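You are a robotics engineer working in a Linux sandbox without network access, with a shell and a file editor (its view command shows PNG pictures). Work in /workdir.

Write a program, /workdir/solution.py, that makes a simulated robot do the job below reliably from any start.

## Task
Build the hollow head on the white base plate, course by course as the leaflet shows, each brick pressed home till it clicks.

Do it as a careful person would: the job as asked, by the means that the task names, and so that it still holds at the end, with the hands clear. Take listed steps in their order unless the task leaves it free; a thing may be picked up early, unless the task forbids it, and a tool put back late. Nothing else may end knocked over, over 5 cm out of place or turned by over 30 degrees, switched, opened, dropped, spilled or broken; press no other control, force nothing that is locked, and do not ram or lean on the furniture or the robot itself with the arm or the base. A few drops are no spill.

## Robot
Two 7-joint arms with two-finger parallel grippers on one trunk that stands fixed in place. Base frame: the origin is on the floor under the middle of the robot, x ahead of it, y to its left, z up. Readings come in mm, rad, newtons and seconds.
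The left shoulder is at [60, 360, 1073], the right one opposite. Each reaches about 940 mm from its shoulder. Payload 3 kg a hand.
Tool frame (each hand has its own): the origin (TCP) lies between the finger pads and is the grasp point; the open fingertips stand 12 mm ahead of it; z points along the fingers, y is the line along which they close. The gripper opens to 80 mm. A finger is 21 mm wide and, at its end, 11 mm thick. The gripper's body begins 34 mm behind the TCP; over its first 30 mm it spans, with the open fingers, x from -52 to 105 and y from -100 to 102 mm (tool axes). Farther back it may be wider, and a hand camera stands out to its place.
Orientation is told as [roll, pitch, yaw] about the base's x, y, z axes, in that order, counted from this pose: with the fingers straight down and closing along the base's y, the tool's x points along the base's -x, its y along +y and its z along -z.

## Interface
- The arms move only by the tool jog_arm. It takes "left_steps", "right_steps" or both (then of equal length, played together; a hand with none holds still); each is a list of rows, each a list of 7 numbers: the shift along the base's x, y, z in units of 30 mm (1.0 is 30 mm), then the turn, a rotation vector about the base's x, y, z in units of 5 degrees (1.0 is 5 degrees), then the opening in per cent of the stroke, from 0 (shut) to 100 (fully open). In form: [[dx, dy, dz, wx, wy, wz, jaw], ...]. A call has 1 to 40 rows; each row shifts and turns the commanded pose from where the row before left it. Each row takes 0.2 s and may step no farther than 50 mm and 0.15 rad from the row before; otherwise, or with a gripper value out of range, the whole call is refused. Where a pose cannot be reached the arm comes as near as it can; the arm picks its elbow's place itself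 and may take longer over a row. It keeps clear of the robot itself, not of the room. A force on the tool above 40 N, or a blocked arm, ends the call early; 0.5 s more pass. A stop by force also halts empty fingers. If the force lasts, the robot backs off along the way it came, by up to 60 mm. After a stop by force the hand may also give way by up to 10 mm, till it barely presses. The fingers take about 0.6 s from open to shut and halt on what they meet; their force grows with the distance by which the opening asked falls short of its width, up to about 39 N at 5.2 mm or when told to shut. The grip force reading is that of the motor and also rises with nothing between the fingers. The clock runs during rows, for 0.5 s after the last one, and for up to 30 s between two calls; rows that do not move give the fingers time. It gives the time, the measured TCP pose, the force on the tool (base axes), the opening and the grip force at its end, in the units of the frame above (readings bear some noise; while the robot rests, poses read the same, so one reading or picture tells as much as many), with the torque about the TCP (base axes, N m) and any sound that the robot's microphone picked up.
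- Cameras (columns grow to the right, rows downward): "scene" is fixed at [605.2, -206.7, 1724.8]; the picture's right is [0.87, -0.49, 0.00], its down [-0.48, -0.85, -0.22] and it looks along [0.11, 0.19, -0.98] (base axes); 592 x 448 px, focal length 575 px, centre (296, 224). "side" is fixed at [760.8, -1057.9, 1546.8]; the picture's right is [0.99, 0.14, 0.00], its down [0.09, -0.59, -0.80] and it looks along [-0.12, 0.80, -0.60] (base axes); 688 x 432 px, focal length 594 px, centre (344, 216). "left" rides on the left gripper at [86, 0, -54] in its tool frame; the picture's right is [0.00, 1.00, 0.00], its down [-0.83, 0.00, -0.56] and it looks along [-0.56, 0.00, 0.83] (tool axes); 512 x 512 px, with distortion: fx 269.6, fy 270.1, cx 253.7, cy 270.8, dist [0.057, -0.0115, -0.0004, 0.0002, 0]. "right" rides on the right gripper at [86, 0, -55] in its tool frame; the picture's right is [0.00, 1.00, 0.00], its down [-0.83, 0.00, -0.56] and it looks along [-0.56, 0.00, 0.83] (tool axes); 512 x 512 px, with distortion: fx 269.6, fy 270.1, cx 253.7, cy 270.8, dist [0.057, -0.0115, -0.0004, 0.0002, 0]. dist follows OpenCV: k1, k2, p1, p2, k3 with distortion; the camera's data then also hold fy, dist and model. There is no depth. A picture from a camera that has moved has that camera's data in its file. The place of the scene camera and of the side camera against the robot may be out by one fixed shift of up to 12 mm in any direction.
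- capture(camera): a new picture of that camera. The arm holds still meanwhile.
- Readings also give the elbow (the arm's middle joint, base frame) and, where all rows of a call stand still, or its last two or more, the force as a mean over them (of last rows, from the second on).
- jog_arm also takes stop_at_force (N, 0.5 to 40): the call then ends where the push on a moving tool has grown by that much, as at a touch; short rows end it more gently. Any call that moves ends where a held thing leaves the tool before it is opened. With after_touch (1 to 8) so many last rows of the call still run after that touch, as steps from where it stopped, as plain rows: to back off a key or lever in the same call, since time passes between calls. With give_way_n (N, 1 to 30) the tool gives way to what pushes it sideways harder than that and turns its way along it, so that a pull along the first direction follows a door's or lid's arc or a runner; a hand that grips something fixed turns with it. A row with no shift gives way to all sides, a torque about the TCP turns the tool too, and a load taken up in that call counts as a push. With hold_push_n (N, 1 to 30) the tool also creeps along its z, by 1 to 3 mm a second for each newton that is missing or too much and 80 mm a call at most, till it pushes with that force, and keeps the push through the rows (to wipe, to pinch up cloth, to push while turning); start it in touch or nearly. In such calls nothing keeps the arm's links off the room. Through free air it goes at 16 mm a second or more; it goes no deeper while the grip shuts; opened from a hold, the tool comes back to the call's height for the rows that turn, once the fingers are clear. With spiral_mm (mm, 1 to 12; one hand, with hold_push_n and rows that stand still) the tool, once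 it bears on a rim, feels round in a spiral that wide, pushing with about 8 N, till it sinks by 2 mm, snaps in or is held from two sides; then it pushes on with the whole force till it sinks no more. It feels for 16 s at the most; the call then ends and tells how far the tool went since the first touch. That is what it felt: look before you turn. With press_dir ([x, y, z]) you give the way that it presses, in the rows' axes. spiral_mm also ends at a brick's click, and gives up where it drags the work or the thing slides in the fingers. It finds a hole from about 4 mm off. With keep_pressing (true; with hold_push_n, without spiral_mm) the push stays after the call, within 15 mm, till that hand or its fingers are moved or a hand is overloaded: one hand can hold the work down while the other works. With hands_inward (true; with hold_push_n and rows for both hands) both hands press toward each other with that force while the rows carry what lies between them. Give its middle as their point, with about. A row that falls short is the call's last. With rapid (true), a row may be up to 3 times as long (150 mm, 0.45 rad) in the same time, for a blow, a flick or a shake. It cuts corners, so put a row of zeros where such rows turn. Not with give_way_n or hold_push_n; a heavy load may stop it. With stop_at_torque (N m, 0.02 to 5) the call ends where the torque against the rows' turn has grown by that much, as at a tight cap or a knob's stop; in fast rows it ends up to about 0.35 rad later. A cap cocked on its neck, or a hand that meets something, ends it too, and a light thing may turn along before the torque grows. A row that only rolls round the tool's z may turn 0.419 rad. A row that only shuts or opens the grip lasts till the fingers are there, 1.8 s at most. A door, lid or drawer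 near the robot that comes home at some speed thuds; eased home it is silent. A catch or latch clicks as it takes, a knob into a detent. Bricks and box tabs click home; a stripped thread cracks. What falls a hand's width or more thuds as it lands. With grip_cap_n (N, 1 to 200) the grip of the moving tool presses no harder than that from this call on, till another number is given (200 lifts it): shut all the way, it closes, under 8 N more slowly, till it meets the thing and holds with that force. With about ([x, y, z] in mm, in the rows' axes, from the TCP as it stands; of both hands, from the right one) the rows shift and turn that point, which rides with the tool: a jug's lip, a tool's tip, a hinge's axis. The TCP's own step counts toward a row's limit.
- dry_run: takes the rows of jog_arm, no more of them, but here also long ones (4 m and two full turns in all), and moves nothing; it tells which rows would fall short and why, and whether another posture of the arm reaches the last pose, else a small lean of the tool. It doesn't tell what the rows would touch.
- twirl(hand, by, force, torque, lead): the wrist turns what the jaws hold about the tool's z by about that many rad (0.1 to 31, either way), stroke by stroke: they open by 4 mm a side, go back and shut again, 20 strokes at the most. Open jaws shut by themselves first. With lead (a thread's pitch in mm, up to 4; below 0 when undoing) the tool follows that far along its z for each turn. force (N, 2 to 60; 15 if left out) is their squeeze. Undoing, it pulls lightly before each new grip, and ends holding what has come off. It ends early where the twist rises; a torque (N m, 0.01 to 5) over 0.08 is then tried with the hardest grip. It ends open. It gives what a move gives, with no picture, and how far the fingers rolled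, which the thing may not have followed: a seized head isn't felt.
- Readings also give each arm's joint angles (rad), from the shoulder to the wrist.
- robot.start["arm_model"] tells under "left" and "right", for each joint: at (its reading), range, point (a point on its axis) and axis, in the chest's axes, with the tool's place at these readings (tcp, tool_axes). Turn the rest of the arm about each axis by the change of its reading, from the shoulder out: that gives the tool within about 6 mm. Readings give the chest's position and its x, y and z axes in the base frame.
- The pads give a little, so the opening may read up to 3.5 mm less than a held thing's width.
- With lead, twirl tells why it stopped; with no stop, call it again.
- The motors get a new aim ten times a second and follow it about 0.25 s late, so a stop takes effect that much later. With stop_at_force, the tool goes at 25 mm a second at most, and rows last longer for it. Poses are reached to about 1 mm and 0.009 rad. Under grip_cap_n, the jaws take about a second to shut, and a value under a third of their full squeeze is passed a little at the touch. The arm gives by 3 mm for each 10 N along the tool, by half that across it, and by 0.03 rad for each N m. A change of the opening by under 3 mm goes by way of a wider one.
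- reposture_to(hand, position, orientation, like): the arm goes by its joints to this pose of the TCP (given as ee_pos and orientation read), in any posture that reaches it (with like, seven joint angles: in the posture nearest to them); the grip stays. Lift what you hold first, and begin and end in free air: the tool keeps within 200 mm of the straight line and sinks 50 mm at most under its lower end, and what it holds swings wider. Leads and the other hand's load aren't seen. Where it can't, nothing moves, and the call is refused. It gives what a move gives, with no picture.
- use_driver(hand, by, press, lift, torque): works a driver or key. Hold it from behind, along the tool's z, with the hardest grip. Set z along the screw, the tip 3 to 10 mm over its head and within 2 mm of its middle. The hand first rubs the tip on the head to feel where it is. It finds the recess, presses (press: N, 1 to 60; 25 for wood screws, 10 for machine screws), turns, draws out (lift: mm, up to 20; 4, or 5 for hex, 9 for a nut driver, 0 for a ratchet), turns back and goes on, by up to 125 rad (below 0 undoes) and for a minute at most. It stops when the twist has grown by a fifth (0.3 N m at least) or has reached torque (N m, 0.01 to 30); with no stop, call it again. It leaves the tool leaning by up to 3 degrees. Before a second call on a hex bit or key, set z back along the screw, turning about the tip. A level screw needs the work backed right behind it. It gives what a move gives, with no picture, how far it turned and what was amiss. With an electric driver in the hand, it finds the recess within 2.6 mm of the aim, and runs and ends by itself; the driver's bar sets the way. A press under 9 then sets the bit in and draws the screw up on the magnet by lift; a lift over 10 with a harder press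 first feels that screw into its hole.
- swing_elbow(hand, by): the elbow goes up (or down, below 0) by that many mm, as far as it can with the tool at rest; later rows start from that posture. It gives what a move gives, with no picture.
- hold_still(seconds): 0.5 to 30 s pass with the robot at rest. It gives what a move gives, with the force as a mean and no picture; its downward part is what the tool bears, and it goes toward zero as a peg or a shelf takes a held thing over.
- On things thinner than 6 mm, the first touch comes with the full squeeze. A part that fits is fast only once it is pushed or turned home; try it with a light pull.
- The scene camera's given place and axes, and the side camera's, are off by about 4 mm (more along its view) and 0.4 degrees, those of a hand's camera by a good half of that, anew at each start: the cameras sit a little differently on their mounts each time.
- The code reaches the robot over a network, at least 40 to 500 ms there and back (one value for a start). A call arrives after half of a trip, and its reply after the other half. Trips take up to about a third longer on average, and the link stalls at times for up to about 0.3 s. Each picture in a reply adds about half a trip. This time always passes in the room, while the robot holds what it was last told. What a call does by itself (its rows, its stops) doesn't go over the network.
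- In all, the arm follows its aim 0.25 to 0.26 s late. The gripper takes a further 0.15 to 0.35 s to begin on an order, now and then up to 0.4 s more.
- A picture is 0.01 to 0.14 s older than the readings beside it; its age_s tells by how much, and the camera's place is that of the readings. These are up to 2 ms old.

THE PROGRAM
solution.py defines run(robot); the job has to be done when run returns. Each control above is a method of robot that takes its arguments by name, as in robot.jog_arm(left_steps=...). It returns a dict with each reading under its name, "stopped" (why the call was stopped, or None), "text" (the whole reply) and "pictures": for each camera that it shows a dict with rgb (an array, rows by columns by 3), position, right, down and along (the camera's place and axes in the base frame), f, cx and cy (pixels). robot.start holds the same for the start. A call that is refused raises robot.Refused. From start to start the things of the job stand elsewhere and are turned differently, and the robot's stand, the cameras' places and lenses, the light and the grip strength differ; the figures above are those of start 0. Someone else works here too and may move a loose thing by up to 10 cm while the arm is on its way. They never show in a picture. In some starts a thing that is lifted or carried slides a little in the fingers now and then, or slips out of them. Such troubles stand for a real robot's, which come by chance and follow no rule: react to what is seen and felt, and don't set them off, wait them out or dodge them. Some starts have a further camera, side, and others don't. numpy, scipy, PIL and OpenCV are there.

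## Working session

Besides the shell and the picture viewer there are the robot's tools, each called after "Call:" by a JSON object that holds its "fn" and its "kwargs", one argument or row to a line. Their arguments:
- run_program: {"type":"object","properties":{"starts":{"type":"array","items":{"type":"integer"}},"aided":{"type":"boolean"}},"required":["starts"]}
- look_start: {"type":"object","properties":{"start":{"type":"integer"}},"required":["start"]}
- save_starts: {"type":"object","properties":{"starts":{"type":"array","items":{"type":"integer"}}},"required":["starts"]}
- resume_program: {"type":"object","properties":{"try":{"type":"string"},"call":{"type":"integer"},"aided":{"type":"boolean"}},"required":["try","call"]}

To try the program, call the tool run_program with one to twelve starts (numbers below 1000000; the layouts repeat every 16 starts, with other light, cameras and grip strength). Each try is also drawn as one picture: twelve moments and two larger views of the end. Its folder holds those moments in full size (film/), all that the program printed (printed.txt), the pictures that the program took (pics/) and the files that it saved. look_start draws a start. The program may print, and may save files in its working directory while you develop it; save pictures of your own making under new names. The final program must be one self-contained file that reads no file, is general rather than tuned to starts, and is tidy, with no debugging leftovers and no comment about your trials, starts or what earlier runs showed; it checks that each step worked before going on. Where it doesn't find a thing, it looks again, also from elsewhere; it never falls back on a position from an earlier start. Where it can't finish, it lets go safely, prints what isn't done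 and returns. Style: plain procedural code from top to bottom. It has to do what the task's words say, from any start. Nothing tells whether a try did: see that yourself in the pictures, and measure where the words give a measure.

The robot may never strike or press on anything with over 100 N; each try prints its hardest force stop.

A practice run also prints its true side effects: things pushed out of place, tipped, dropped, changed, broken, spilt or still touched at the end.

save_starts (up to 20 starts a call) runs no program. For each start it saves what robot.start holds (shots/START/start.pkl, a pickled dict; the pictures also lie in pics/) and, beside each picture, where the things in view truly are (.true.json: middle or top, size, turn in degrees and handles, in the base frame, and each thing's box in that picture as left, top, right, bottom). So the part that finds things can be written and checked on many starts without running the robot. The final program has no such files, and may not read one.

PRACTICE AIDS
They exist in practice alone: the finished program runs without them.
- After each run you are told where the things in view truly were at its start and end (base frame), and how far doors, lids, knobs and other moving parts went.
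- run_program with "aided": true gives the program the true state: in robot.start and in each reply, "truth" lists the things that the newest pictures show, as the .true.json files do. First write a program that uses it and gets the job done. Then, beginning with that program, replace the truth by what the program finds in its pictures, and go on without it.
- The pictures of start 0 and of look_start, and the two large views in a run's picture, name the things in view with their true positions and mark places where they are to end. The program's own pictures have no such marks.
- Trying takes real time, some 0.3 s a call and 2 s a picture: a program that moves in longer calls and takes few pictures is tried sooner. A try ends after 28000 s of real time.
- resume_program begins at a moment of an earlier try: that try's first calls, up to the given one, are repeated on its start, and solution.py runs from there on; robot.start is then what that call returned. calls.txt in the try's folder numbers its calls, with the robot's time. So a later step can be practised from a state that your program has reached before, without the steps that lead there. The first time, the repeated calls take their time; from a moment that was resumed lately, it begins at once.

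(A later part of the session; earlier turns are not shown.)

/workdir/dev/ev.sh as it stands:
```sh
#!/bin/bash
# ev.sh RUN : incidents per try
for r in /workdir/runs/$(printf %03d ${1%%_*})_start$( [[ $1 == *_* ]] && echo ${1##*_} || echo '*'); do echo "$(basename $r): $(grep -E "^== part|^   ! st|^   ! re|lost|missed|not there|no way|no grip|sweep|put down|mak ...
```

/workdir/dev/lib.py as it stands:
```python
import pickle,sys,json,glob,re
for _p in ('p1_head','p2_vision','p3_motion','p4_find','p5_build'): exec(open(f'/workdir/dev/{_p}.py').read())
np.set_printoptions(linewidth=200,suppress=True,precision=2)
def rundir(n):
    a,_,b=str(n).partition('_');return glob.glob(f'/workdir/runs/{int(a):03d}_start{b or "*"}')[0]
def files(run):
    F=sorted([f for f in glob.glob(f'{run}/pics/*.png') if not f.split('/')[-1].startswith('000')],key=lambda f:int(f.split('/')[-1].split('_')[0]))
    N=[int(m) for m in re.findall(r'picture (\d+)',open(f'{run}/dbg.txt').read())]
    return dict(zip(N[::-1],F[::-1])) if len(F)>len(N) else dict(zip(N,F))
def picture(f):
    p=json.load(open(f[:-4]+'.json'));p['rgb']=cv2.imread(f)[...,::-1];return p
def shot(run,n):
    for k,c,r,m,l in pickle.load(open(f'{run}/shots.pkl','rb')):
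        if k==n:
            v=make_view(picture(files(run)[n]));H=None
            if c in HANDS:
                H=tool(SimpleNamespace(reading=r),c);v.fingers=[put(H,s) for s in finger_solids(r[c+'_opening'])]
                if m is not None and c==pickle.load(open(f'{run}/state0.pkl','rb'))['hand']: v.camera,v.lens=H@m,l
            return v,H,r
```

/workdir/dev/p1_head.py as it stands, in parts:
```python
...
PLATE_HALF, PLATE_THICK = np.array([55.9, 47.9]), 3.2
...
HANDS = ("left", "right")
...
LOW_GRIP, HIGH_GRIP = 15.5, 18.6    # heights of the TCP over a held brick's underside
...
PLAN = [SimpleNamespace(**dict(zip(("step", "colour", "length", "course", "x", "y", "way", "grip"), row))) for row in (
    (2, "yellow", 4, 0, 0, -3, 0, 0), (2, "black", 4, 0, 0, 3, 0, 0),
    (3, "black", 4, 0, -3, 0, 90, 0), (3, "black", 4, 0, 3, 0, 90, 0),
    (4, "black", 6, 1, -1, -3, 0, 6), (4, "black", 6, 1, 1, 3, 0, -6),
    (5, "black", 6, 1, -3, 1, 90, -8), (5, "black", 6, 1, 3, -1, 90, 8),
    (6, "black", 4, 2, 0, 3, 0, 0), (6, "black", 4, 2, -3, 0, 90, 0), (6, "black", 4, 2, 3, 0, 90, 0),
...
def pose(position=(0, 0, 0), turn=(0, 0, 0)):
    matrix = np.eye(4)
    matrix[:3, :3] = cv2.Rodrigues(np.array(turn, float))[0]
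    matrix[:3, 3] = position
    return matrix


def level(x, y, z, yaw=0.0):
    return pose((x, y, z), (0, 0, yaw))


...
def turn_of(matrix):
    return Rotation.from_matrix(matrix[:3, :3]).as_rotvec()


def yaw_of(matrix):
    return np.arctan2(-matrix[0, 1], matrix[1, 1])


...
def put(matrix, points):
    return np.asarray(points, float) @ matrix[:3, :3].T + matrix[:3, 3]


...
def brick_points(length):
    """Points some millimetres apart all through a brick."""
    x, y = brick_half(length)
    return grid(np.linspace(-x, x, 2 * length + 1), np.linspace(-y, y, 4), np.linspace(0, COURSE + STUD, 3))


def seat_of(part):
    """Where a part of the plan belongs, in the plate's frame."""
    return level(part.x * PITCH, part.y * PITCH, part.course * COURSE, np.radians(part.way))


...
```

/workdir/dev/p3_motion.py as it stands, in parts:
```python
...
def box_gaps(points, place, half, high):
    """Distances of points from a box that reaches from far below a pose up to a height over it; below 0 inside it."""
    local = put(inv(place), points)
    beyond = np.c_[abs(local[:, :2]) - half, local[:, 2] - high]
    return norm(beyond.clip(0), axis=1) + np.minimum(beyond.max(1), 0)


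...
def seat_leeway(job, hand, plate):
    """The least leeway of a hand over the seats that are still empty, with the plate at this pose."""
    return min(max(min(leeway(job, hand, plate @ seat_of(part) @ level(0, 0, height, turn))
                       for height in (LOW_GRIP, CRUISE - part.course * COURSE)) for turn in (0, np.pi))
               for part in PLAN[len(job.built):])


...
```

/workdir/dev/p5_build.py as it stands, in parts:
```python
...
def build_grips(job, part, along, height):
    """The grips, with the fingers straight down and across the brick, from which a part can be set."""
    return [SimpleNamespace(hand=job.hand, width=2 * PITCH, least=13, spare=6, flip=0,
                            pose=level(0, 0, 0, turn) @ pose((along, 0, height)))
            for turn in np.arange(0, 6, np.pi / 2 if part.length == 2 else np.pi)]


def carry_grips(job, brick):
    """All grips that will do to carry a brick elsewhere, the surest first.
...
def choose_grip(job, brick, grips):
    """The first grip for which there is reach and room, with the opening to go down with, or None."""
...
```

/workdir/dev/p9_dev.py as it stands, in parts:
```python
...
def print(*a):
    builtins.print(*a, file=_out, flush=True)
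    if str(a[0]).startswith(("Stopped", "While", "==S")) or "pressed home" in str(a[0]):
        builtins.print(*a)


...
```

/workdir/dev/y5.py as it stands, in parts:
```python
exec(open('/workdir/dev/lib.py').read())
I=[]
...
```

```bash
cd /workdir; dev/ev.sh 28; for s in 109 125 141; do echo == $s; grep -vE "^   plate|^    (press|off|eased)|settled" runs/028_start$s/dbg.txt | head -90 | cut -c1-230; done
```

```text
028_start104: [7] put [14] SLIP lost   missed 0.0 [15] put [17] 18 of 18 bricks are pressed home. 
028_start105: [12] put [14] put [15] put [16] put [17] 18 of 18 bricks are pressed home. 
028_start107: [9] put [10] put [14] put [15] put [17] 18 of 18 bricks are pressed home. 
028_start109: U Rother [0] U Rother Rother U Rother put Rother U Rother Rother U Rother put Rother U U [1] U   missed 0.0 [2] Rother [3] U Rother U Rother U [5] put U [6] put U Rother U Rother U [7] put U Rother U Rother Rother U [8] U [9] put U Rother U Rother Rother U [10] put U Rother U Rother Rother U [11] U Rother Rother U Rother Rother U [12] put touch U Rother U Rother [13] U U [14] put U Rother U Rother U Rother Rother U Rother Rother U Rother Rother U Rother Rother U Rother Rother U Rother Rother U R
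028_start110: [0] U [1] F40c [6] F40c [12] put [15] gone   sweep gone   sweep gone   sweep gone Stopped: no black 2 x 4 brick could be taken. 15 of 18 bricks are pressed home. 
028_start111: [9] put [10] put [14] put [15] put [17] 18 of 18 bricks are pressed home. 
028_start112: [0] lost put [2] gone gone gone [13] U [15] put F40c [17] 18 of 18 bricks are pressed home. 
028_start115: [0] U gone gone gone [5] gone [7] put [15] put [17] 18 of 18 bricks are pressed home. 
028_start120: [7] put [15] put [17] 18 of 18 bricks are pressed home. 
028_start123: [2] caught   regrip [9] put [10] put [14] put [15] gone   sweep put [17] 18 of 18 bricks are pressed home. 
028_start125: U Rother Rother [1] Rother U U [2] Rother U Rother Rother U [3] U Rother U Rother Rother U F40c [4]   missed 0.0 U [5] put U [6] put U Rother U Rother Rother U [7] put U Rother U Rother Rother U [8] U [9] put U Rother U Rother [10] put U U U Rother U Rother Rother U Rother Rother U Rother Rother U Rother Rother U Rother Rother U Rother Rother U Rother Rother U Rother Rother U Rother Rother U Rother Rother U Rother put Rother U U U U Rother U Rother Rother U Rother Rother U Rother Rother U Rother
028_start141: U Rother [0] U Rother Rother U Rother put Rother U U [1] U [2] Rother U Rother U [3] U Rother U Rother [4] U [5] Rother U put U [6] put U Rother [7] put U Rother U Rother U [8] U [9] put U Rother U Rother Rother U [10] put U Rother Rother U Rother Rother U [11] U Rother U Rother Rother Rother U Rother Rother U Rother Rother U [12] put U Rother U Rother Rother U [13] U Rother U [14] put U [15] put U U U Rother U Rother U Rother U Rother U Rother U Rother Rother U Rother Rother U Rother Rother U R
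== 109
   elbow [-137.8, 423.5, 1322.0] [0.134, -0.909, -0.475, 2.648, -0.377, 1.361, -0.089]
   elbow [-114.7, 330.4, 1350.5] [-0.246, -0.815, -0.175, 2.663, -0.131, 1.288, -0.33] [ 0.71 -0.78 -0.27  0.    0.    0.  ] angles: [-0.475, -0.49, 0.002, 2.724, 0.0, 0.906, -0.475]
right_elbow: [-5.6, -324.0, 1390.2]
chest position: [0.0, -0.1, 1073.1]
chest axes: [[1.0, 0.0, 0.0], [0.0, 1.0, 0.0002], [0.0, -0.0002, 1.0]]
  picture 4 scene
  picture 5 side
   unfold [-0.246, -0.815, -0.176, 2.663, -0.133, 1.288, -0.33] [ 337.7  497.1 1113.4]
    now [1.131, 0.131, 0.063, 1.792, -0.009, 1.22, 0.003] [ 283.  -196.4 1112.7]
  picture 9 left
search plate (array([ 334. , -329. ,  743.1]), np.float64(136.0))
   leaflet score 1.8039271831512451
leaflet [ 541.17 -453.17  739.9 ] -93.3 {'scene': array([ 3., -9.,  0.]), 'side': array([-3., -6.,  0.])}
  picture 11 left
search plate (array([ 337. , -329. ,  738.1]), np.float64(136.0))
  picture 13 left
  adjust [ 0.01 -0.01  0.03] [-0.13 -0.34 -0.25] -0.057708767857921485 [-0.13  0.19] [ 0.1  -0.14] [ 335.53 -328.78  741.24] 134.94 0.164
  picture 15 left
  adjust [-0.02 -1.45 -4.16] [3.48 2.4  1.53] -0.4517924328030524 [-0.25 -0.57] [-0.   -0.01] [ 334.6  -324.71  744.31] 134.92 0.206
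  picture 17 left
  adjust [ 0.46 -1.74 -4.3 ] [2.64 0.71 2.49] -0.3266267202119377 [-0.3  -0.37] [ 0.04 -0.07] [ 334.78 -324.46  744.15] 134.77 0.206
  picture 19 left
  adjust [ 1.02 -1.7  -5.25] [ 0.26  0.96 -0.13] 0.3121836829343615 [-0.3   0.41] [-0.12  0.18] [ 335.28 -324.45  743.73] 134.89 0.287
   ! reach out of reach, approached as far as the arm can: row 5 (row 5: the arm would meet the other arm; short by 12.0 mm and 0.087 rad)
   short [-22.09 -13.75  -3.54   0.11  -0.18   0.  ]
  picture 22 left
  adjust [ 1.34 -2.19 -5.26] [-1.23  0.75 -0.2 ] 0.7362091529572247 [-0.09  0.42] [-0.08  0.07] [ 335.49 -324.54  743.33] 134.89 0.281
  picture 24 left
  adjust [ 1.53 -2.23 -5.25] [-2.33 -0.01  0.93] 0.8068697692833223 [-0.03  0.75] [-0.08  0.07] [ 335.56 -324.58  743.23] 134.81 0.284
  picture 26 left
  adjust [ 1.82 -2.09 -5.24] [-1.71 -1.84  2.23] 0.5750722901122343 [0.2  0.59] [-0.08  0.08] [ 335.51 -324.5   743.55] 134.68 0.324
   elbow [-84.6, 638.0, 1165.0] [-2.25, 1.452, 2.316, 2.567, -0.86, 1.84, 0.463]
   elbow [-139.1, 471.1, 1308.4] [-2.84, 0.979, 2.559, 2.637, -0.482, 1.415, 0.028] [-0.46  0.6   0.04  0.    0.    0.  ]  [-0.71, -0.874, -0.394, 2.656, -0.309, 1.332, -0.897]
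right_elbow: [-105.7, -259.2, 1337.3]
chest position: [-0.1, -0.1, 1073.1]
chest axes: [[1.0, 0.0, 0.0], [0.0, 1.0, 0.0001], [0.0, -0.0001, 1.0]]
  picture 29 scene
  picture 30 side
   leaflet score 1.8105692863464355
leaflet [ 539.66 -448.54  740.35] -93.3 {'scene': array([ 1.51, -4.5 ,  0.  ]), 'side': array([-1.49, -1.5 ,  0.  ])}
== part 0 yellow 4 call 30 t 67.0 loose 18 17:12:38
  picture 32 left
  seen yellow 4 [ 474.87 -113.7 ] 168.8 0.37
  gripped left 34.0 14.3 30.2 [  0.51   0.68 -15.56] 0
   unfold [-1.292, -0.237, 2.056, 1.805, 0.22, 1.232, 0.51] [ 452.7  -88.4 1112.9]
    now [-1.292, -0.237, 2.056, 1.805, 0.22, 1.232, 0.51] [ 452.7  -88.4 1112.9]
  picture 40 left
  plate [ 335.34 -324.55] -45.27 end 0.13999999999999702
   ! reach out of reach, approached as far as the arm can: row 1 (row 1: the arm would meet the other arm; short by 9.0 mm and 0.0 rad)
   short [-37.44  13.82   0.85  -0.    -0.     0.  ]
   ! reach out of reach, approached as far as the arm can: row 1 (row 1: the arm would meet the other arm; short by 39.0 mm and 0.0 rad)
   short [-65.14 160.57 296.1    0.    -0.     0.  ]
   unfold [-1.789, -1.079, 2.857, 1.068, 0.297, 1.033, 0.269] [ 352.5 -355.6  817. ]
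  picture 45 left
  plate [ 335.46 -324.3 ] -45.3 end 0.059999999999996945
   ! reach out of reach, approached as far as the arm can: row 1 (row 1: the arm would meet the other arm; short by 10.0 mm and 0.0 rad)
   short [-41.57 -13.18   3.35  -0.    -0.     0.  ]
  put down at [ 297.59 -105.75  755.9 ]
   ! reach out of reach, approached as far as the arm can: row 1 (row 1: the arm would meet the other arm; short by 38.0 mm and 0.0 rad)
   short [-59.95 138.71 297.     0.    -0.    -0.  ]
   unfold [-1.698, -1.011, 2.73, 1.239, 0.428, 0.976, 0.175] [ 357.4 -329.5  816.1]
   ! reach out of reach, approached as far as the arm can: row 1 (row 1: the arm would meet the other arm; short by 22.0 mm and 0.0 rad)
   short [-56.61 209.05   0.1   -0.    -0.     0.07]
   ! reach out of reach, approached as far as the arm can: row 1 (row 1: the arm would meet the other arm; short by 36.0 mm and 0.0 rad)
   short [-54.52 125.28 297.7    0.    -0.     0.  ]
   unfold [-1.693, -0.956, 2.745, 1.34, 0.412, 0.927, 0.164] [ 354.2 -315.1  815.4]
   ! reach out of reach, approached as far as the arm can: row 1 (row 1: the arm would meet the other arm; short by 36.0 mm and 0.017 rad)
   short [-56.61 209.35   0.    -0.    -0.     0.07]
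  put down at [ 345.56 -141.77  755.9 ]
   ! reach out of reach, approached as far as the arm can: row 1 (row 1: the arm would meet the other arm; short by 38.0 mm and 0.0 rad)
   short [-54.61 125.24 297.7    0.    -0.     0.  ]
   unfold [-1.693, -0.956, 2.745, 1.34, 0.412, 0.927, 0.164] [ 354.2 -315.1  815.4]
  picture 54 left
   unfold [-1.011, -0.141, 2.018, 1.876, 0.133, 1.206, 0.295] [ 344.2 -143.9 1113.7]
    now [1.068, 0.131, 0.127, 1.794, -0.017, 1.213, 0.014] [ 283.8 -197.  1113.3]
   short [-3.9   0.76  0.75 -0.    0.    0.  ]
  picture 61 left
  seen yellow 4 [ 345.8  -143.42] 141.0 0.35
  gripped left 34.0 14.6 30.1 [  0.14   0.44 -15.75] 0
   short [ 4.83 -2.64  1.65 -0.   -0.01  0.  ]
  picture 68 left
  plate [ 335.56 -324.58] -45.36 end nan
  picture 70 left
  plate [ 335.1  -324.43] -45.3 end 0.49999999999999734
  picture 75 left
  picture 77 left
   ! None click
  clicked; bias [ 0. -0.]
== part 1 black 4 call 85 t 178.4 loose 17 17:14:34
   unfold [0.103, 0.393, 1.288, 1.759, -0.396, 1.293, 0.693] [ 266.6 -205.9 1115.5]
== 125
   elbow [-134.8, 450.3, 1317.2] [0.227, -0.939, -0.534, 2.644, -0.431, 1.382, -0.023]
   elbow [-103.1, 311.2, 1352.6] [-0.332, -0.801, -0.094, 2.663, -0.072, 1.278, -0.379] [-0.89  1.02 -0.26  0.    0.    0.  ] : [-0.314, -0.332, 0.0, 2.443, 0.0, 1.028, -0.314]
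right_elbow: [36.4, -350.7, 1398.8]
chest position: [0.3, -0.4, 1072.9]
chest axes: [[1.0, 0.0, -0.0001], [0.0, 1.0, 0.0004], [0.0001, -0.0004, 1.0]]
  picture 4 scene
  picture 5 side
   elbow [-129.6, -272.9, 1325.2] [-0.611, -0.913, -0.475, 2.653, -0.379, 1.361, -0.833]
   elbow [-19.1, -207.9, 1349.4] [-1.121, -0.806, -0.07, 2.669, -0.052, 1.279, -1.154] [ 0.92 -0.45  0.22  0.    0.    0.  ] -207.9, 1349.4]
right hand out of reach, approached as far as the arm can: row 1
chest position: [0.5, 0.3, 1072.9]
chest axes: [[1.0, 0.0001, -0.0002], [-0.0001, 1.0, -0.0001], [0.0002, 0.0001, 1.0]]
   unfold [-0.332, -0.803, -0.096, 2.667, -0.072, 1.276, -0.377] [ 340.2  494.4 1111.9]
    now [1.131, 0.134, 0.047, 1.789, -0.003, 1.222, 0.002] [ 290.9 -194.2 1113.3]
  picture 10 left
search plate (array([ 337. , -326. ,  742.9]), np.float64(136.0))
   leaflet score 1.3784881234169006
leaflet [ 548.19 -450.44  739.7 ] -92.8 {'scene': array([-9.,  0.,  0.]), 'side': array([-12.,  -3.,   0.])}
  picture 12 left
search plate (array([ 337. , -326. ,  742.9]), np.float64(136.0))
  picture 14 left
  adjust [0.01 0.02 0.01] [ 0.06 -1.48 -1.03] -0.0821520261700871 [-0.11  0.3 ] [ 0.09 -0.15] [ 334.98 -324.99  742.7 ] 135.06 0.166
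  picture 16 left
  adjust [-0.01  0.05 -0.28] [-0.41  1.88  1.85] -0.0821852563367362 [-0.35  0.03] [-0.02 -0.02] [ 335.84 -324.71  742.94] 135.0 0.21
   ! reach out of reach, approached as far as the arm can: row 6 (row 6: the arm would meet the other arm; short by 8.0 mm and 0.105 rad)
   short [-1.23 -7.25 -1.66  0.04 -0.01 -0.1 ]
  picture 19 left
  adjust [-0.04 -0.48 -0.49] [ 0.27 -1.95  3.08] -0.049661432549792814 [-0.57 -0.25] [-0.09  0.02] [ 335.21 -324.42  742.71] 134.83 0.21
   ! reach out of reach, approached as far as the arm can: row 5 (row 5: the arm would meet the other arm; short by 14.0 mm and 0.105 rad)
   short [-26.55 -15.56  -3.16   0.12  -0.19  -0.  ]
  picture 22 left
  adjust [ 0.26 -1.05 -0.4 ] [-1.2  -2.12  1.74] 0.4366760633332006 [-0.53 -0.36] [-0.06 -0.08] [ 335.47 -324.56  742.23] 134.9 0.236
  picture 24 left
  adjust [-0.02 -1.12 -0.51] [-0.58 -0.82  0.35] 0.5335964375102145 [-0.74 -0.45] [-0.05 -0.06] [ 335.47 -324.51  742.12] 135.02 0.234
  picture 26 left
  adjust [ 0.11 -0.93 -0.63] [-0.79 -1.3   1.13] 0.3888839933501194 [-0.62 -0.35] [-0.05 -0.05] [ 335.48 -324.45  742.47] 134.95 0.244
  picture 28 scene
  picture 29 side
   leaflet score 0.9483683407306671
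leaflet [ 543.18 -451.4   739.27] -93.0 {'scene': array([-10.52,   1.55,   0.  ]), 'side': array([-13.52,  -1.45,   0.  ])}
== part 0 yellow 4 call 29 t 59.8 loose 18 17:12:17
  picture 31 left
  seen yellow 4 [ 474.83 -113.42] 169.5 0.49
  gripped left 34.0 14.7 38.0 [ -0.    -0.24 -15.03] 0
  picture 39 left
  plate [ 335.38 -324.61] -45.05 end -0.18000000000000327
  picture 44 left
  picture 46 left
  picture 48 left
   ! None click
  clicked; bias [ 0.02 -0.  ]
== part 1 black 4 call 55 t 111.5 loose 17 17:13:19
   ! reach out of reach, approached as far as the arm can: row 5 (row 5: the arm would meet the other arm; short by 6.0 mm and 0.0 rad)
   short [-24.52  65.12 138.6    0.     0.    -0.  ]
   unfold [0.339, 0.833, 1.148, 1.635, -0.805, 1.216, 0.878] [ 292.2 -268.   974.3]
  picture 58 left
  seen black 4 [ 398.4  -196.34] 113.2 0.37
   unfold [-0.185, 0.646, 1.52, 1.751, -0.658, 1.398, 0.304] [ 370.7 -153.8 1114.3]
    now [1.154, 0.131, 0.038, 1.796, -0.01, 1.213, 0.009] [ 283.6 -197.1 1112.7]
  gripped left 34.0 14.6 38.0 [  0.09  -0.07 -15.83] 0
  picture 65 left
  plate [ 335.08 -324.51] -44.98 end 0.41999999999999726
  picture 71 left
  picture 73 left
  picture 75 left
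  picture 77 left
   ! None click
  clicked; bias [0.05 0.01]
== part 2 black 4 call 86 t 166.6 loose 16 17:14:24
  picture 88 left
  seen black 4 [ 403.84 -110.08] 91.5 0.28
  gripped left 34.0 14.8 38.1 [ -0.53  -0.25 -15.63] 0
   ! reach out of reach, approached as far as the arm can: row 11 (row 11: the arm would meet the other arm; short by 10.0 mm and 0.035 rad)
   short [ -3.43 -10.09  -1.13  -0.     0.    -0.03]
   unfold [0.112, 1.161, 1.824, 1.691, -1.124, 1.754, -0.429] [ 254.5 -209.4 1114.4]
    now [1.159, 0.133, 0.03, 1.792, -0.002, 1.22, 0.005] [ 284.  -196.2 1112.6]
   ! reach out of reach, approached as far as the arm can: row 3 (row 3: the arm would meet the other arm; short by 20.0 mm and 0.07 rad)
   short [  10.47 -118.09 -214.63    0.      0.     -0.84]
   ! reach out of reach, approached as far as the arm can: row 1 (row 1: the arm would meet the other arm; short by 34.0 mm and 0.122 rad)
   short [  49.1  -127.75 -213.93    0.      0.     -0.84]
   unfold [0.487, 0.171, 0.77, 1.798, -0.127, 1.22, -0.215] [ 272.9 -199.6 1113.3]
    now [1.08, 0.134, 0.115, 1.789, -0.019, 1.223, 0.007] [ 283.8 -196.7 1112.8]
  picture 101 left
  plate [ 333.61 -322.96] -44.79 end 0.6999999999999975
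  picture 109 left
  picture 111 left
  picture 113 left
  picture 115 left
  picture 117 left
  picture 119 left
== 141
   elbow [-136.2, 416.5, 1327.5] [0.106, -0.897, -0.445, 2.648, -0.351, 1.353, -0.103]
   elbow [-124.5, 363.0, 1345.2] [-0.113, -0.836, -0.274, 2.658, -0.209, 1.306, -0.244] [ 0.09  0.47 -0.74  0.    0.    0.  ] les: [-0.337, -0.394, 0.009, 2.548, 0.003, 0.988, -0.332]
right_elbow: [19.5, -342.3, 1394.9]
chest position: [0.1, -0.1, 1073.1]
chest axes: [[1.0, 0.0, 0.0], [0.0, 1.0, 0.0002], [0.0, -0.0002, 1.0]]
  picture 4 scene
  picture 5 side
   elbow [-123.6, -274.9, 1329.5] [-0.623, -0.894, -0.464, 2.644, -0.365, 1.349, -0.843]
   elbow [-76.1, -240.7, 1344.4] [-0.846, -0.827, -0.291, 2.656, -0.222, 1.299, -0.988] [-0.51  1.25  0.52  0.    0.   -0.  ] -76.1, -240.7, 1344.4]
right hand out of reach, approached as far as the arm can: row 1
chest position: [0.1, 0.3, 1073.1]
chest axes: [[1.0, 0.0, -0.0001], [0.0, 1.0, -0.0002], [0.0001, 0.0002, 1.0]]
   unfold [-0.113, -0.836, -0.276, 2.658, -0.211, 1.306, -0.244] [ 338.9  495.  1114.2]
    now [1.159, 0.133, 0.019, 1.791, -0.002, 1.222, -0.002] [ 289.9 -194.1 1112.6]
  picture 10 left
search plate (array([ 337. , -323. ,  743.1]), np.float64(136.0))
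   leaflet score 1.3315829634666443
leaflet [ 543.86 -447.63  739.9 ] -94.0 {'scene': array([-9.,  6.,  0.]), 'side': array([-6.,  6.,  0.])}
  picture 12 left
search plate (array([ 337. , -323. ,  743.1]), np.float64(136.0))
  picture 14 left
  adjust [ 0.  0. -0.] [ 1.44 -1.52 -1.05] 0.08382788366350118 [-0.12  0.68] [ 0.12 -0.15] [ 336.57 -322.89  742.72] 135.11 0.175
  picture 16 left
  adjust [ 0.01  0.25 -0.87] [ 1.03 -0.09  1.33] 0.09580421628981187 [-0.22  0.66] [ 0.01 -0.01] [ 336.93 -322.54  743.35] 135.04 0.18
  picture 18 left
  adjust [-2.15  1.59 -0.64] [4.23 0.02 0.62] 0.06506215229838412 [-0.38  0.17] [ 0.03 -0.05] [ 335.33 -324.15  744.06] 135.04 0.208
  picture 20 left
  adjust [-1.61  2.02 -0.48] [ 5.57 -4.37  5.11] -0.07992576411334582 [-0.2  -0.17] [-0.05  0.04] [ 335.34 -324.44  744.25] 134.68 0.213
   ! reach out of reach, approached as far as the arm can: row 5 (row 5: the arm would meet the other arm; short by 11.0 mm and 0.087 rad)
   short [-24.37 -13.36  -3.71   0.11  -0.17  -0.01]
  picture 23 left
  adjust [-1.16  1.19 -0.4 ] [ 2.51 -5.33  5.9 ] 0.4020427934540948 [-0.1  -0.04] [-0.01 -0.05] [ 335.64 -324.53  743.61] 134.61 0.228
  picture 25 left
  adjust [-1.36  1.21 -0.43] [ 3.06 -4.52  5.03] 0.37728098244782055 [-0.24 -0.14] [-0.   -0.07] [ 335.61 -324.48  743.64] 134.68 0.227
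  picture 27 left
  adjust [-1.29  0.91 -0.07] [ 3.17 -5.45  5.17] 0.42516967503376757 [-0.25 -0.24] [-0.05  0.  ] [ 335.56 -324.52  743.09] 134.65 0.274
   elbow [-80.1, 639.9, 1160.0] [-2.238, 1.47, 2.311, 2.564, -0.876, 1.855, 0.466]
   elbow [-138.4, 467.8, 1309.1] [-2.855, 0.969, 2.562, 2.634, -0.478, 1.408, 0.01] [-0.96 -1.25 -0.05 -0.   -0.    0.  ]  [-0.845, -0.829, -0.293, 2.656, -0.223, 1.299, -0.986]
right_elbow: [-79.5, -240.3, 1346.0]
chest position: [-0.0, -0.1, 1073.1]
chest axes: [[1.0, 0.0, 0.0], [0.0, 1.0, 0.0002], [0.0, -0.0002, 1.0]]
  picture 30 scene
  picture 31 side
   leaflet score 1.0704541504383087
leaflet [ 544.55 -454.54  739.89] -93.2 {'scene': array([-10.44,   4.48,   0.  ])}
== part 0 yellow 4 call 31 t 66.9 loose 18 17:11:59
  picture 33 left
  seen yellow 4 [ 474.94 -113.53] 169.5 0.35
  gripped left 34.0 14.4 44.5 [ -0.73   0.32 -15.51] 0
   unfold [-1.312, -0.267, 2.058, 1.784, 0.25, 1.243, 0.499] [ 458.4  -89.9 1111.7]
    now [-1.312, -0.267, 2.058, 1.784, 0.25, 1.243, 0.499] [ 458.4  -89.9 1111.7]
   short [ 4.51  0.41  1.19  0.01 -0.   -0.  ]
  picture 40 left
  plate [ 335.52 -324.57] -45.34 end 0.6599999999999975
   ! reach out of reach, approached as far as the arm can: row 1 (row 1: the arm would meet the other arm; short by 28.0 mm and 0.0 rad)
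   short [-49.65  17.18   0.89   0.01  -0.    -0.  ]
   ! reach out of reach, approached as far as the arm can: row 1 (row 1: the arm would meet the other arm; short by 38.0 mm and 0.0 rad)
   short [-71.88 167.76 297.     0.01  -0.    -0.  ]
   unfold [-1.766, -1.141, 2.765, 0.977, 0.396, 1.079, 0.23] [ 366.5 -359.8  816.1]
  picture 45 left
  plate [ 335.41 -324.04] -45.4 end -0.020000000000003126
   ! reach out of reach, approached as far as the arm can: row 1 (row 1: the arm would meet the other arm; short by 23.0 mm and 0.0 rad)
   short [-54.56 -17.39  -0.11  -0.    -0.     0.  ]
  put down at [ 346.27 -142.02  755.4 ]
   ! reach out of reach, approached as far as the arm can: row 1 (row 1: the arm would meet the other arm; short by 37.0 mm and 0.0 rad)
   short [-63.22 139.4  297.9   -0.01   0.    -0.  ]
   unfold [-1.665, -1.047, 2.642, 1.213, 0.508, 1.007, 0.122] [ 370.9 -325.7  815.2]
  picture 50 left
   unfold [-0.977, -0.138, 1.972, 1.888, 0.136, 1.203, 0.246] [ 348.6 -138.1 1112.5]
    now [1.112, 0.129, 0.079, 1.798, -0.009, 1.21, 0.009] [ 284.5 -196.5 1112.9]
  picture 57 left
  seen yellow 4 [ 346.14 -139.43] 138.8 0.48
  gripped left 34.0 14.4 44.2 [  0.58   0.09 -16.11] 0
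  picture 62 left
  plate [ 335.75 -324.31] -45.31 end 0.059999999999996945
  picture 68 left
  picture 70 left
   ! None click
  clicked; bias [ 0.03 -0.03]
== part 1 black 4 call 77 t 161.3 loose 17 17:13:48
   unfold [0.003, 0.579, 1.482, 1.768, -0.595, 1.36, 0.819] [ 266.8 -201.2 1111.9]
    now [1.07, 0.133, 0.126, 1.794, -0.021, 1.215, 0.014] [ 284.5 -196.7 1113.1]
  picture 81 left
  seen black 4 [ 398.19 -196.41] 113.2 0.31
  gripped left 34.0 14.5 44.2 [ -0.36   0.44 -15.41] 0
  picture 87 left
  plate [ 334.97 -324.22] -45.49 end 1.0599999999999978
  picture 89 left
  plate [ 334.6  -324.31] -45.51 end 1.0599999999999978
  picture 95 left
```

View /workdir/shots/13/pics/000_scene.png

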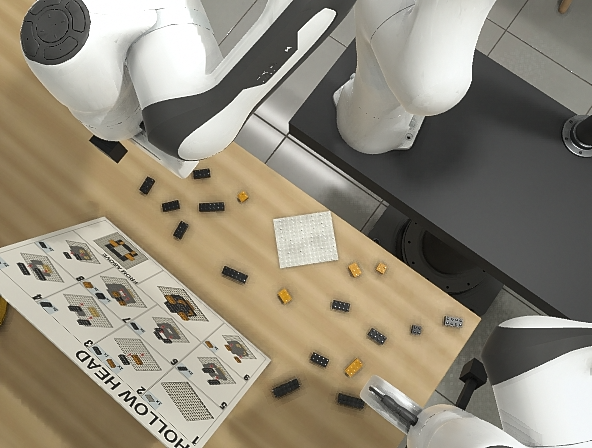

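```bash
cd /workdir/dev; cat > z1.py <<'E'
exec(open('/workdir/dev/lib.py').read())
import glob
seen=set()
for r in sorted(glob.glob('/workdir/runs/0*_start*'))[::-1]:
    s=int(r.split('start')[1])
    try: st=pickle.load(open(r+'/state0.pkl','rb'))
    except Exception as e: continue
    if s%16 in seen: continue
    seen.add(s%16)
    job=SimpleNamespace(**st)
    print(s%16,r[-12:],job.hand,job.plate[:2,3],{h:(round(norm(job.plate[:2,3]-job.shoulder[h][:2])),round(seat_leeway(job,h,job.plate))) for h in HANDS}, 'leaflet',put(inv(job.leaflet),job.plate[:3,3])[:2])
    if s%16==13:
        for sh in [(0,0),(24,0),(36,0),(48,0),(36,24),(36,30),(24,36),(0,48)]:
            P=pose((*sh,0))@job.plate
            print('     ',sh,{h:(round(norm(P[:2,3]-job.shoulder[h][:2])),round(seat_leeway(job,h,P))) for h in HANDS}, 'near bricks', sorted(round(box_gaps(put(b.pose,brick_points(b.length)),P,PLATE_HALF,100).min()) for b in job.loose)[:3])
E
python3 z1.py
```

```text
13 028_start141 left [ 335.56 -324.52] {'left': (738, 32), 'right': (278, -37)} leaflet [-118. -216.]
      (0, 0) {'left': (738, 32), 'right': (278, -37)} near bricks [22, 38, 60]
      (24, 0) {'left': (747, 22), 'right': (302, -14)} near bricks [21, 34, 43]
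      (36, 0) {'left': (752, 18), 'right': (313, -3)} near bricks [12, 34, 42]
      (48, 0) {'left': (757, 13), 'right': (325, 9)} near bricks [4, 26, 40]
      (36, 24) {'left': (730, 39), 'right': (317, 1)} near bricks [-5, 25, 29]
      (36, 30) {'left': (725, 44), 'right': (318, 2)} near bricks [-9, 21, 25]
      (24, 36) {'left': (715, 55), 'right': (308, -8)} near bricks [2, 8, 30]
      (0, 48) {'left': (694, 75), 'right': (288, -27)} near bricks [-17, 28, 33]
11 028_start123 left [602.31  27.76] {'left': (636, 61), 'right': (667, 68)} leaflet [ 160. -184.]
8 028_start120 right [654.28 -64.79] {'left': (730, 4), 'right': (664, 4)} leaflet [-108. -115.]
3 028_start115 right [541.23 -13.93] {'left': (609, 133), 'right': (593, 131)} leaflet [  44. -265.]
0 028_start112 right [636.54 -99.69] {'left': (737, 32), 'right': (633, 136)} leaflet [ -18. -316.]
15 028_start111 left [569.6   83.45] {'left': (580, 135), 'right': (676, 93)} leaflet [   4. -325.]
14 028_start110 right [560.74 -37.61] {'left': (640, 88), 'right': (595, 89)} leaflet [ -30. -211.]
9 028_start105 left [659.28 126.57] {'left': (643, 81), 'right': (772, -2)} leaflet [  66. -210.]
2 027_start114 left [675.84 110.93] {'left': (664, 106), 'right': (775, -5)} leaflet [-146. -259.]
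1 027_start113 right [573.79 -11.39] {'left': (634, 124), 'right': (621, 112)} leaflet [-132. -344.]
12 027_start108 left [598.74  47.08] {'left': (623, 107), 'right': (675, 94)} leaflet [  12. -237.]
10 027_start106 right [591.43 -85.38] {'left': (693, 78), 'right': (598, 108)} leaflet [ -82. -241.]
7 027_start103 right [552.12  -0.2 ] {'left': (610, 98), 'right': (610, 100)} leaflet [  60. -226.]
6 027_start102 right [552.03 -12.13] {'left': (617, 78), 'right': (603, 69)} leaflet [ -58. -189.]
5 027_start101 right [524.56 -44.8 ] {'left': (616, 118), 'right': (561, 119)} leaflet [  96. -247.]
4 027_start100 left [512.25 102.77] {'left': (520, 126), 'right': (647, 122)} leaflet [-116. -289.]
```

```bash
cd /workdir/dev; cat > z2.py <<'E'
exec(open('/workdir/dev/lib.py').read())
job=SimpleNamespace(**pickle.load(open('/workdir/runs/028_start141/state0.pkl','rb')))
for b in job.loose:
    g=choose_grip(job,b,build_grips(job,b,0,LOW_GRIP));c=choose_grip(job,b,carry_grips(job,b))
    print(b.colour,b.length,b.pose[:2,3],round(np.degrees(yaw_of(b.pose))),{h:round(norm(b.pose[:2,3]-job.shoulder[h][:2])) for h in HANDS},g is not None, c and (c[0].hand,np.degrees(turn_of(level(0,0,0,-yaw_of(c[0].pose))@c[0].pose)).round()))
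for p in PLAN:
    s=job.plate@seat_of(p)@pose((p.grip,0,0));print(round(norm(s[:2,3]-job.shoulder['right'][:2])),end=' ')
E
python3 z2.py; cd ..; for s in 109 125 141; do echo == $s; grep -vE "^   plate|^    (press|off|eased)|settled|picture" runs/028_start$s/dbg.txt | awk '/== part/{buf=""} {buf=buf"\n"$0} END{print buf}' | head -50 | cut -c1-200; done
```

```text
black 4 [ 436.06 -571.1 ] 142 {'left': 1004, 'right': 431} False ('right', array([ 0.,  0., -0.]))
black 6 [ 467.58 -390.96] 104 {'left': 855, 'right': 409} False ('left', array([-0., 22.,  0.]))
black 4 [ 349.53 -562.99] 136 {'left': 967, 'right': 354} False ('right', array([0., 0., 0.]))
black 6 [ 391.06 -506.34] 130 {'left': 928, 'right': 362} False ('right', array([0., 0., 0.]))
black 2 [350.12 -60.84] 37 {'left': 511, 'right': 417} True ('left', array([ 0.,  0., -0.]))
black 4 [297.82 -14.37] 118 {'left': 444, 'right': 419} True ('left', array([ 0.,  0., -0.]))
black 6 [ 573.92 -192.3 ] 148 {'left': 755, 'right': 540} False ('left', array([  0., -12.,   0.]))
yellow 2 [ 339.04 -470.74] 69 {'left': 877, 'right': 300} False ('right', array([0., 0., 0.]))
yellow 4 [ 473.06 -115.37] 170 {'left': 630, 'right': 480} True ('left', array([ 0.,  0., -0.]))
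black 4 [ 461.2  -525.65] 10 {'left': 972, 'right': 434} False ('right', array([ 0.,  0., -0.]))
yellow 3 [ 443.78 -291.91] 70 {'left': 757, 'right': 390} True ('left', array([ 0.,  0., -0.]))
black 4 [ 402.68 -112.26] 92 {'left': 584, 'right': 423} True ('left', array([0., 0., 0.]))
yellow 3 [ 326.86 -215.47] 60 {'left': 635, 'right': 303} True ('left', array([0., 0., 0.]))
black 4 [ 397.22 -197.69] 113 {'left': 652, 'right': 374} True ('left', array([0., 0., 0.]))
black 4 [ 430.87 -633.96] 11 {'left': 1061, 'right': 461} False ('right', array([0., 0., 0.]))
black 6 [523.35 -86.64] 112 {'left': 644, 'right': 538} True ('left', array([0., 0., 0.]))
yellow 2 [ 294.67 -176.81] 13 {'left': 586, 'right': 298} True ('left', array([0., 0., 0.]))
black 4 [ 498.46 -173.31] 100 {'left': 691, 'right': 476} True ('left', array([0., 0., 0.]))
259 297 264 293 258 298 264 293 297 264 293 246 267 259 259 297 262 296 == 109

== part 14 black 4 call 700 t 1453.6 loose 4 17:33:19
   short [ 2.29 -1.54  5.4  -0.    0.    0.  ]
   elbow [-93.4, 631.0, 1165.6] [-2.281, 1.447, 2.309, 2.585, -0.86, 1.819, 0.443]
   elbow [-142.7, 464.7, 1307.1] [-2.859, 0.983, 2.557, 2.653, -0.485, 1.405, 0.016] [ 1.49 -0.4   3.51 -0.    0.    0.  ] : [-0.976, -0.815, -0.18, 2.663, -0.143, 1.285, -1.058]
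right_elbow: [-51.8, -225.3, 1348.8]
chest position: [-0.1, -0.6, 1073.0]
chest axes: [[1.0, 0.0, 0.0], [0.0, 1.0, 0.0006], [0.0, -0.0006, 1.0]]
  seen black 4 [ 441.66 -573.12] 139.5 0.62
  gripped right 33.79999999999973 14.7 29.7 [ -0.08  -0.34 -14.65] 0.0
  put down at [ 401.5  -240.25  755.  ]
   detour 0 110 0
   unfold [-2.855, 0.986, 2.555, 2.653, -0.489, 1.405, 0.019] [ 336.8  496.4 1107.6]
    now [-2.855, 0.986, 2.555, 2.653, -0.489, 1.405, 0.019] [ 336.8  496.4 1107.6]
   short [-1.3  -0.11 -4.45  0.    0.    0.01]
  seen black 4 [ 397.6 -241.5] 7.5 0.28
   ! reach out of reach, approached as far as the arm can: row 7 (row 7: the arm would meet the other arm; short by 20.0 mm and 0.0 rad)
   short [-6.95 15.36 54.8   0.01 -0.   -0.  ]
   unfold [-1.264, -0.332, 2.224, 1.819, 0.295, 1.129, 0.993] [ 364.7 -176.  1058.3]
  gripped left 34.0 14.8 30.5 [  0.15   0.74 -16.06] 0
   ! reach out of reach, approached as far as the arm can: row 11 (row 11: the arm would meet the other arm; short by 19.0 mm and 0.0 rad)
   short [-11.76  15.1   52.7   -0.     0.    -0.  ]
   unfold [-1.314, -0.323, 2.281, 1.801, 0.265, 1.14, 1.014] [ 365.  -178.3 1060.4]
   ! reach out of reach, approached as far as the arm can: row 5 (row 5: the arm would meet the other arm; short by 18.0 mm and 0.07 rad)
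   short [  -3.05  -81.78 -104.35   -0.     -0.01   -0.44]
   ! reach out of reach, approached as far as the arm can: row 3 (row 3: the arm would meet the other arm; short by 35.0 mm and 0.0 rad)
   short [-26.79  63.73 129.7    0.    -0.     0.01]
   unfold [-1.676, -0.478, 2.747, 1.676, 0.209, 1.03, 0.564] [ 345.4 -244.9  983.4]
   ! reach out of reach, approached as far as the arm can: row 2 (row 2: the arm would meet the other arm; short by 18.0 mm and 0.035 rad)
   short [  13.45  -87.68 -129.55    0.     -0.     -0.34]
   ! reach out of reach, approached as far as the arm can: row 2 (row 2: the arm would meet the other arm; short by 28.0 mm and 0.0 rad)
   short [-30.73  65.83 127.2    0.    -0.     0.  ]
   unfold [-1.742, -0.473, 2.838, 1.656, 0.161, 1.035, 0.508] [ 339.7 -251.5  985.9]
   ! reach out of reach, approached as far as the arm can: row 2 (row 2: the arm would meet the other arm; short by 19.0 mm and 0.035 rad)
   short [  25.04  -47.38 -120.25   -0.      0.     -0.23]
   ! reach out of reach, approached as far as the arm can: row 2 (row 2: the arm would meet the other arm; short by 22.0 mm and 0.0 rad)
   short [-32.34  70.34 136.5   -0.     0.    -0.  ]
   unfold [-1.716, -0.504, 2.803, 1.639, 0.183, 1.031, 0.389] [ 342.2 -255.6  976.6]
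   ! reach out of reach, approached as far as the arm can: row 2 (row 2: the arm would meet the other arm; short by 22.0 mm and 0.035 rad)
   short [  23.84  -47.38 -117.55    0.      0.     -0.17]
   ! reach out of reach, approached as far as the arm can: row 2 (row 2: the arm would meet the other arm; short by 11.0 mm and 0.0 rad)
   short [-32.19  62.73 130.9   -0.     0.     0.  ]
   unfold [-1.693, -0.478, 2.775, 1.67, 0.192, 1.03, 0.312] [ 342.9 -247.6  982.2]
   ! reach out of reach, approached as far as the arm can: row 2 (row 2: the arm would meet the other arm; short by 27.0 mm and 0.017 rad)
   short [ -15.72  -94.12 -132.05    0.     -0.     -0.14]
   ! reach out of reach, approached as far as the arm can: row 1 (row 1: the arm would meet the other arm; short by 9.0 mm and 0.0 rad)
   short [-32.61  70.64 141.2    0.    -0.    -0.  ]
   unfold [-1.735, -0.504, 2.843, 1.644, 0.169, 1.018, 0.316] [ 333.8 -259.8  971.9]
   ! reach out of reach, approached as far as the arm can: row 1 (row 1: the arm would meet the other arm; short by 10.0 mm and 0.0 rad)
   short [  -8.82  -92.72 -131.45    0.     -0.     -0.12]
== 125

== part 10 black 4 call 405 t 794.4 loose 8 17:24:23
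   elbow [-101.1, 621.7, 1184.2] [-2.32, 1.393, 2.32, 2.578, -0.827, 1.778, 0.414]
   elbow [-142.0, 477.3, 1301.4] [-2.806, 1.0, 2.531, 2.635, -0.508, 1.433, 0.051] [ 0.51 -0.71  0.56  0.   -0.   -0.  ] .127, 1.29, -1.079]
right_elbow: [-45.4, -221.2, 1349.9]
chest position: [0.2, -0.1, 1072.9]
chest axes: [[1.0, 0.0, 0.0], [0.0, 1.0, 0.0002], [0.0, -0.0002, 1.0]]
stops so far: 1, the hardest at 40 N
  seen black 4 [ 350.19 -563.56] 135.0 0.69
  gripped right 33.79999999999984 14.7 37.8 [ -0.01  -0.09 -14.83] 0.0
  put down at [ 404.59 -238.31  754.1 ]
   detour 0 110 0
   unfold [-2.805, 1.004, 2.529, 2.635, -0.51, 1.433, 0.052] [ 338.5  496.3 1112.2]
    now [-2.805, 1.004, 2.529, 2.635, -0.51, 1.433, 0.052] [ 338.5  496.3 1112.2]
  seen black 4 [ 404.78 -237.77] 10.5 0.29
   unfold [-1.183, -0.243, 2.147, 1.772, 0.213, 1.248, 1.073] [ 358.6 -162.7 1114.2]
    now [-1.183, -0.243, 2.147, 1.772, 0.213, 1.248, 1.073] [ 358.6 -162.7 1114.2]
  gripped left 34.0 14.6 37.7 [  0.06  -0.03 -15.73] 0
   unfold [-1.07, -0.264, 2.016, 1.801, 0.248, 1.236, 1.056] [ 359.7 -156.9 1110.7]
    now [-1.07, -0.264, 2.016, 1.801, 0.248, 1.236, 1.056] [ 359.7 -156.9 1110.7]
   ! reach out of reach, approached as far as the arm can: row 11 (row 11: the arm would meet the other arm; short by 17.0 mm and 0.122 rad)
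   short [ -26.09  -93.99 -141.03    0.      0.     -1.19]
   unfold [-1.3, -0.175, 2.417, 1.789, 0.126, 1.223, -0.079] [ 297.  -191.9 1112.9]
    now [-1.3, -0.175, 2.417, 1.789, 0.126, 1.223, -0.079] [ 297.  -191.9 1112.9]
   ! reach out of reach, approached as far as the arm can: row 5 (row 5: the arm would meet the other arm; short by 37.0 mm and 0.14 rad)
   short [   3.71  -93.29 -164.33   -0.     -0.     -0.66]
   ! reach out of reach, approached as far as the arm can: row 3 (row 3: the arm would meet the other arm; short by 13.0 mm and 0.0 rad)
   short [-9.31 20.3  44.7  -0.   -0.    0.  ]
   unfold [-1.262, -0.3, 2.391, 1.773, 0.223, 1.159, -0.634] [ 282.3 -221.2 1068.2]
    now [-1.262, -0.3, 2.391, 1.773, 0.223, 1.159, -0.634] [ 282.3 -221.2 1068.2]
   ! reach out of reach, approached as far as the arm can: row 3 (row 3: the arm would meet the other arm; short by 17.0 mm and 0.035 rad)
   short [  41.24 -102.36 -171.13   -0.      0.     -0.46]
   ! reach out of reach, approached as far as the arm can: row 3 (row 3: the arm would meet the other arm; short by 12.0 mm and 0.0 rad)
   short [-9.33 22.36 43.3   0.    0.   -0.  ]
   unfold [-1.227, -0.316, 2.347, 1.765, 0.243, 1.161, -0.85] [ 283.  -223.  1069.6]
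    now [-1.227, -0.316, 2.347, 1.765, 0.243, 1.161, -0.85] [ 283.  -223.  1069.6]
   ! reach out of reach, approached as far as the arm can: row 3 (row 3: the arm would meet the other arm; short by 15.0 mm and 0.017 rad)
   short [  37.84  -98.86 -171.13    0.      0.     -0.31]
   ! reach out of reach, approached as far as the arm can: row 3 (row 3: the arm would meet the other arm; short by 14.0 mm and 0.0 rad)
   short [-9.13 24.47 42.   -0.   -0.    0.  ]
   unfold [-1.262, -0.314, 2.382, 1.752, 0.236, 1.169, -0.995] [ 284.4 -224.5 1070.9]
    now [-1.262, -0.314, 2.382, 1.752, 0.236, 1.169, -0.995] [ 284.4 -224.5 1070.9]
   ! reach out of reach, approached as far as the arm can: row 3 (row 3: the arm would meet the other arm; short by 10.0 mm and 0.017 rad)
   short [   6.16  -58.34 -156.93    0.      0.     -0.18]
   ! reach out of reach, approached as far as the arm can: row 3 (row 3: the arm would meet the other arm; short by 20.0 mm and 0.0 rad)
   short [-9.23 20.35 53.7  -0.   -0.    0.  ]
   unfold [-1.6, -0.248, 2.791, 1.791, 0.096, 1.122, -1.011] [ 272.9 -224.7 1059.2]
   ! reach out of reach, approached as far as the arm can: row 3 (row 3: the arm would meet the other arm; short by 27.0 mm and 0.017 rad)
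   short [  10.96  -64.84 -166.23    0.     -0.     -0.13]
   ! reach out of reach, approached as far as the arm can: row 3 (row 3: the arm would meet the other arm; short by 30.0 mm and 0.0 rad)
== 141

== part 15 black 4 call 631 t 1375.8 loose 3 17:32:38
   elbow [-84.2, 636.8, 1168.0] [-2.243, 1.452, 2.32, 2.559, -0.855, 1.852, 0.468]
   elbow [-138.5, 471.8, 1309.1] [-2.834, 0.979, 2.56, 2.627, -0.478, 1.431, 0.031] [-0.04  0.94 -2.26  0.   -0.    0.  ]  [-1.096, -0.806, -0.087, 2.665, -0.066, 1.281, -1.138]
right_elbow: [-24.7, -213.3, 1351.5]
chest position: [-0.0, -0.1, 1073.1]
chest axes: [[1.0, 0.0, 0.0], [0.0, 1.0, 0.0002], [0.0, -0.0002, 1.0]]
  seen black 4 [ 429.64 -632.51] 8.2 0.19
  gripped right 33.79999999999882 14.3 44.0 [  0.11   0.8  -15.11] 0.0
  put down at [ 400.69 -240.85  755.  ]
   detour 0 110 0
   unfold [-2.831, 0.979, 2.557, 2.627, -0.48, 1.431, 0.033] [ 339.2  494.4 1116. ]
    now [-2.831, 0.979, 2.557, 2.627, -0.48, 1.431, 0.033] [ 339.2  494.4 1116. ]
   short [-2.2   1.66  4.29  0.   -0.    0.  ]
  seen black 4 [ 400.82 -238.16] 63.0 0.36
   unfold [-1.112, -0.255, 2.07, 1.791, 0.237, 1.236, -1.131] [ 356.6 -161.3 1111.5]
    now [-1.112, -0.255, 2.07, 1.791, 0.237, 1.236, -1.131] [ 356.6 -161.3 1111.5]
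  gripped left 34.0 14.3 43.5 [ -0.2   -0.17 -15.11] 0
   unfold [-1.094, -0.25, 2.056, 1.792, 0.234, 1.237, -1.145] [ 354.8 -161.1 1113.6]
    now [-1.094, -0.25, 2.056, 1.792, 0.234, 1.237, -1.145] [ 354.8 -161.1 1113.6]
   ! reach out of reach, approached as far as the arm can: row 6 (row 6: the arm would meet the other arm; short by 40.0 mm and 0.14 rad)
   short [   3.14  -85.49 -131.11    0.     -0.      0.53]
   unfold [-1.187, -0.183, 2.257, 1.803, 0.145, 1.225, -0.358] [ 315.2 -178.5 1113.7]
    now [-1.187, -0.183, 2.257, 1.803, 0.145, 1.225, -0.358] [ 315.2 -178.5 1113.7]
   ! reach out of reach, approached as far as the arm can: row 5 (row 5: the arm would meet the other arm; short by 10.0 mm and 0.017 rad)
   short [  22.64  -84.89 -144.01    0.     -0.      0.25]
   unfold [-1.255, -0.187, 2.353, 1.789, 0.14, 1.227, -0.047] [ 303.3 -189.1 1111.9]
    now [-1.255, -0.187, 2.353, 1.789, 0.14, 1.227, -0.047] [ 303.3 -189.1 1111.9]
   ! reach out of reach, approached as far as the arm can: row 6 (row 6: the arm would meet the other arm; short by 37.0 mm and 0.035 rad)
   short [  31.17  -57.55 -129.31    0.     -0.      0.11]
   unfold [-1.26, -0.182, 2.347, 1.785, 0.127, 1.234, 0.084] [ 309.6 -184.8 1115.5]
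    now [-1.26, -0.182, 2.347, 1.785, 0.127, 1.234, 0.084] [ 309.6 -184.8 1115.5]
   ! reach out of reach, approached as far as the arm can: row 6 (row 6: the arm would meet the other arm; short by 24.0 mm and 0.0 rad)
   short [  25.77  -54.95 -120.91    0.     -0.      0.04]
   unfold [-1.292, -0.183, 2.372, 1.787, 0.136, 1.227, 0.143] [ 314.  -184.  1112.4]
    now [-1.292, -0.183, 2.372, 1.787, 0.136, 1.227, 0.143] [ 314.  -184.  1112.4]
   ! reach out of reach, approached as far as the arm can: row 5 (row 5: the arm would meet the other arm; short by 36.0 mm and 0.0 rad)
   short [   7.49 -100.42 -165.21   -0.      0.      0.03]
   unfold [-1.29, -0.176, 2.423, 1.78, 0.124, 1.23, 0.215] [ 288.2 -196.5 1115.2]
    now [-1.29, -0.176, 2.423, 1.78, 0.124, 1.23, 0.215] [ 288.2 -196.5 1115.2]
   ! reach out of reach, approached as far as the arm can: row 4 (row 4: the arm would meet the other arm; short by 6.0 mm and 0.0 rad)
   short [  22.09  -97.32 -171.71    0.      0.      0.01]
   ! reach out of reach, approached as far as the arm can: row 4 (row 4: the arm would meet the other arm; short by 37.0 mm and 0.0 rad)
   short [-7.53 16.51 33.5  -0.   -0.    0.  ]
   unfold [-1.199, -0.29, 2.318, 1.773, 0.23, 1.178, 0.183] [ 282.5 -216.5 1079.6]
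    now [-1.199, -0.29, 2.318, 1.773, 0.23, 1.178, 0.183] [ 282.5 -216.5 1079.6]
   ! reach out of reach, approached as far as the arm can: row 4 (row 4: the arm would meet the other arm; short by 34.0 mm and 0.0 rad)
   short [  30.97  -66.12 -163.61    0.     -0.      0.01]
   ! reach out of reach, approached as far as the arm can: row 4 (row 4: the arm would meet the other arm; short by 37.0 mm and 0.0 rad)
   short [-5.02 15.26 34.2  -0.   -0.   -0.  ]
```

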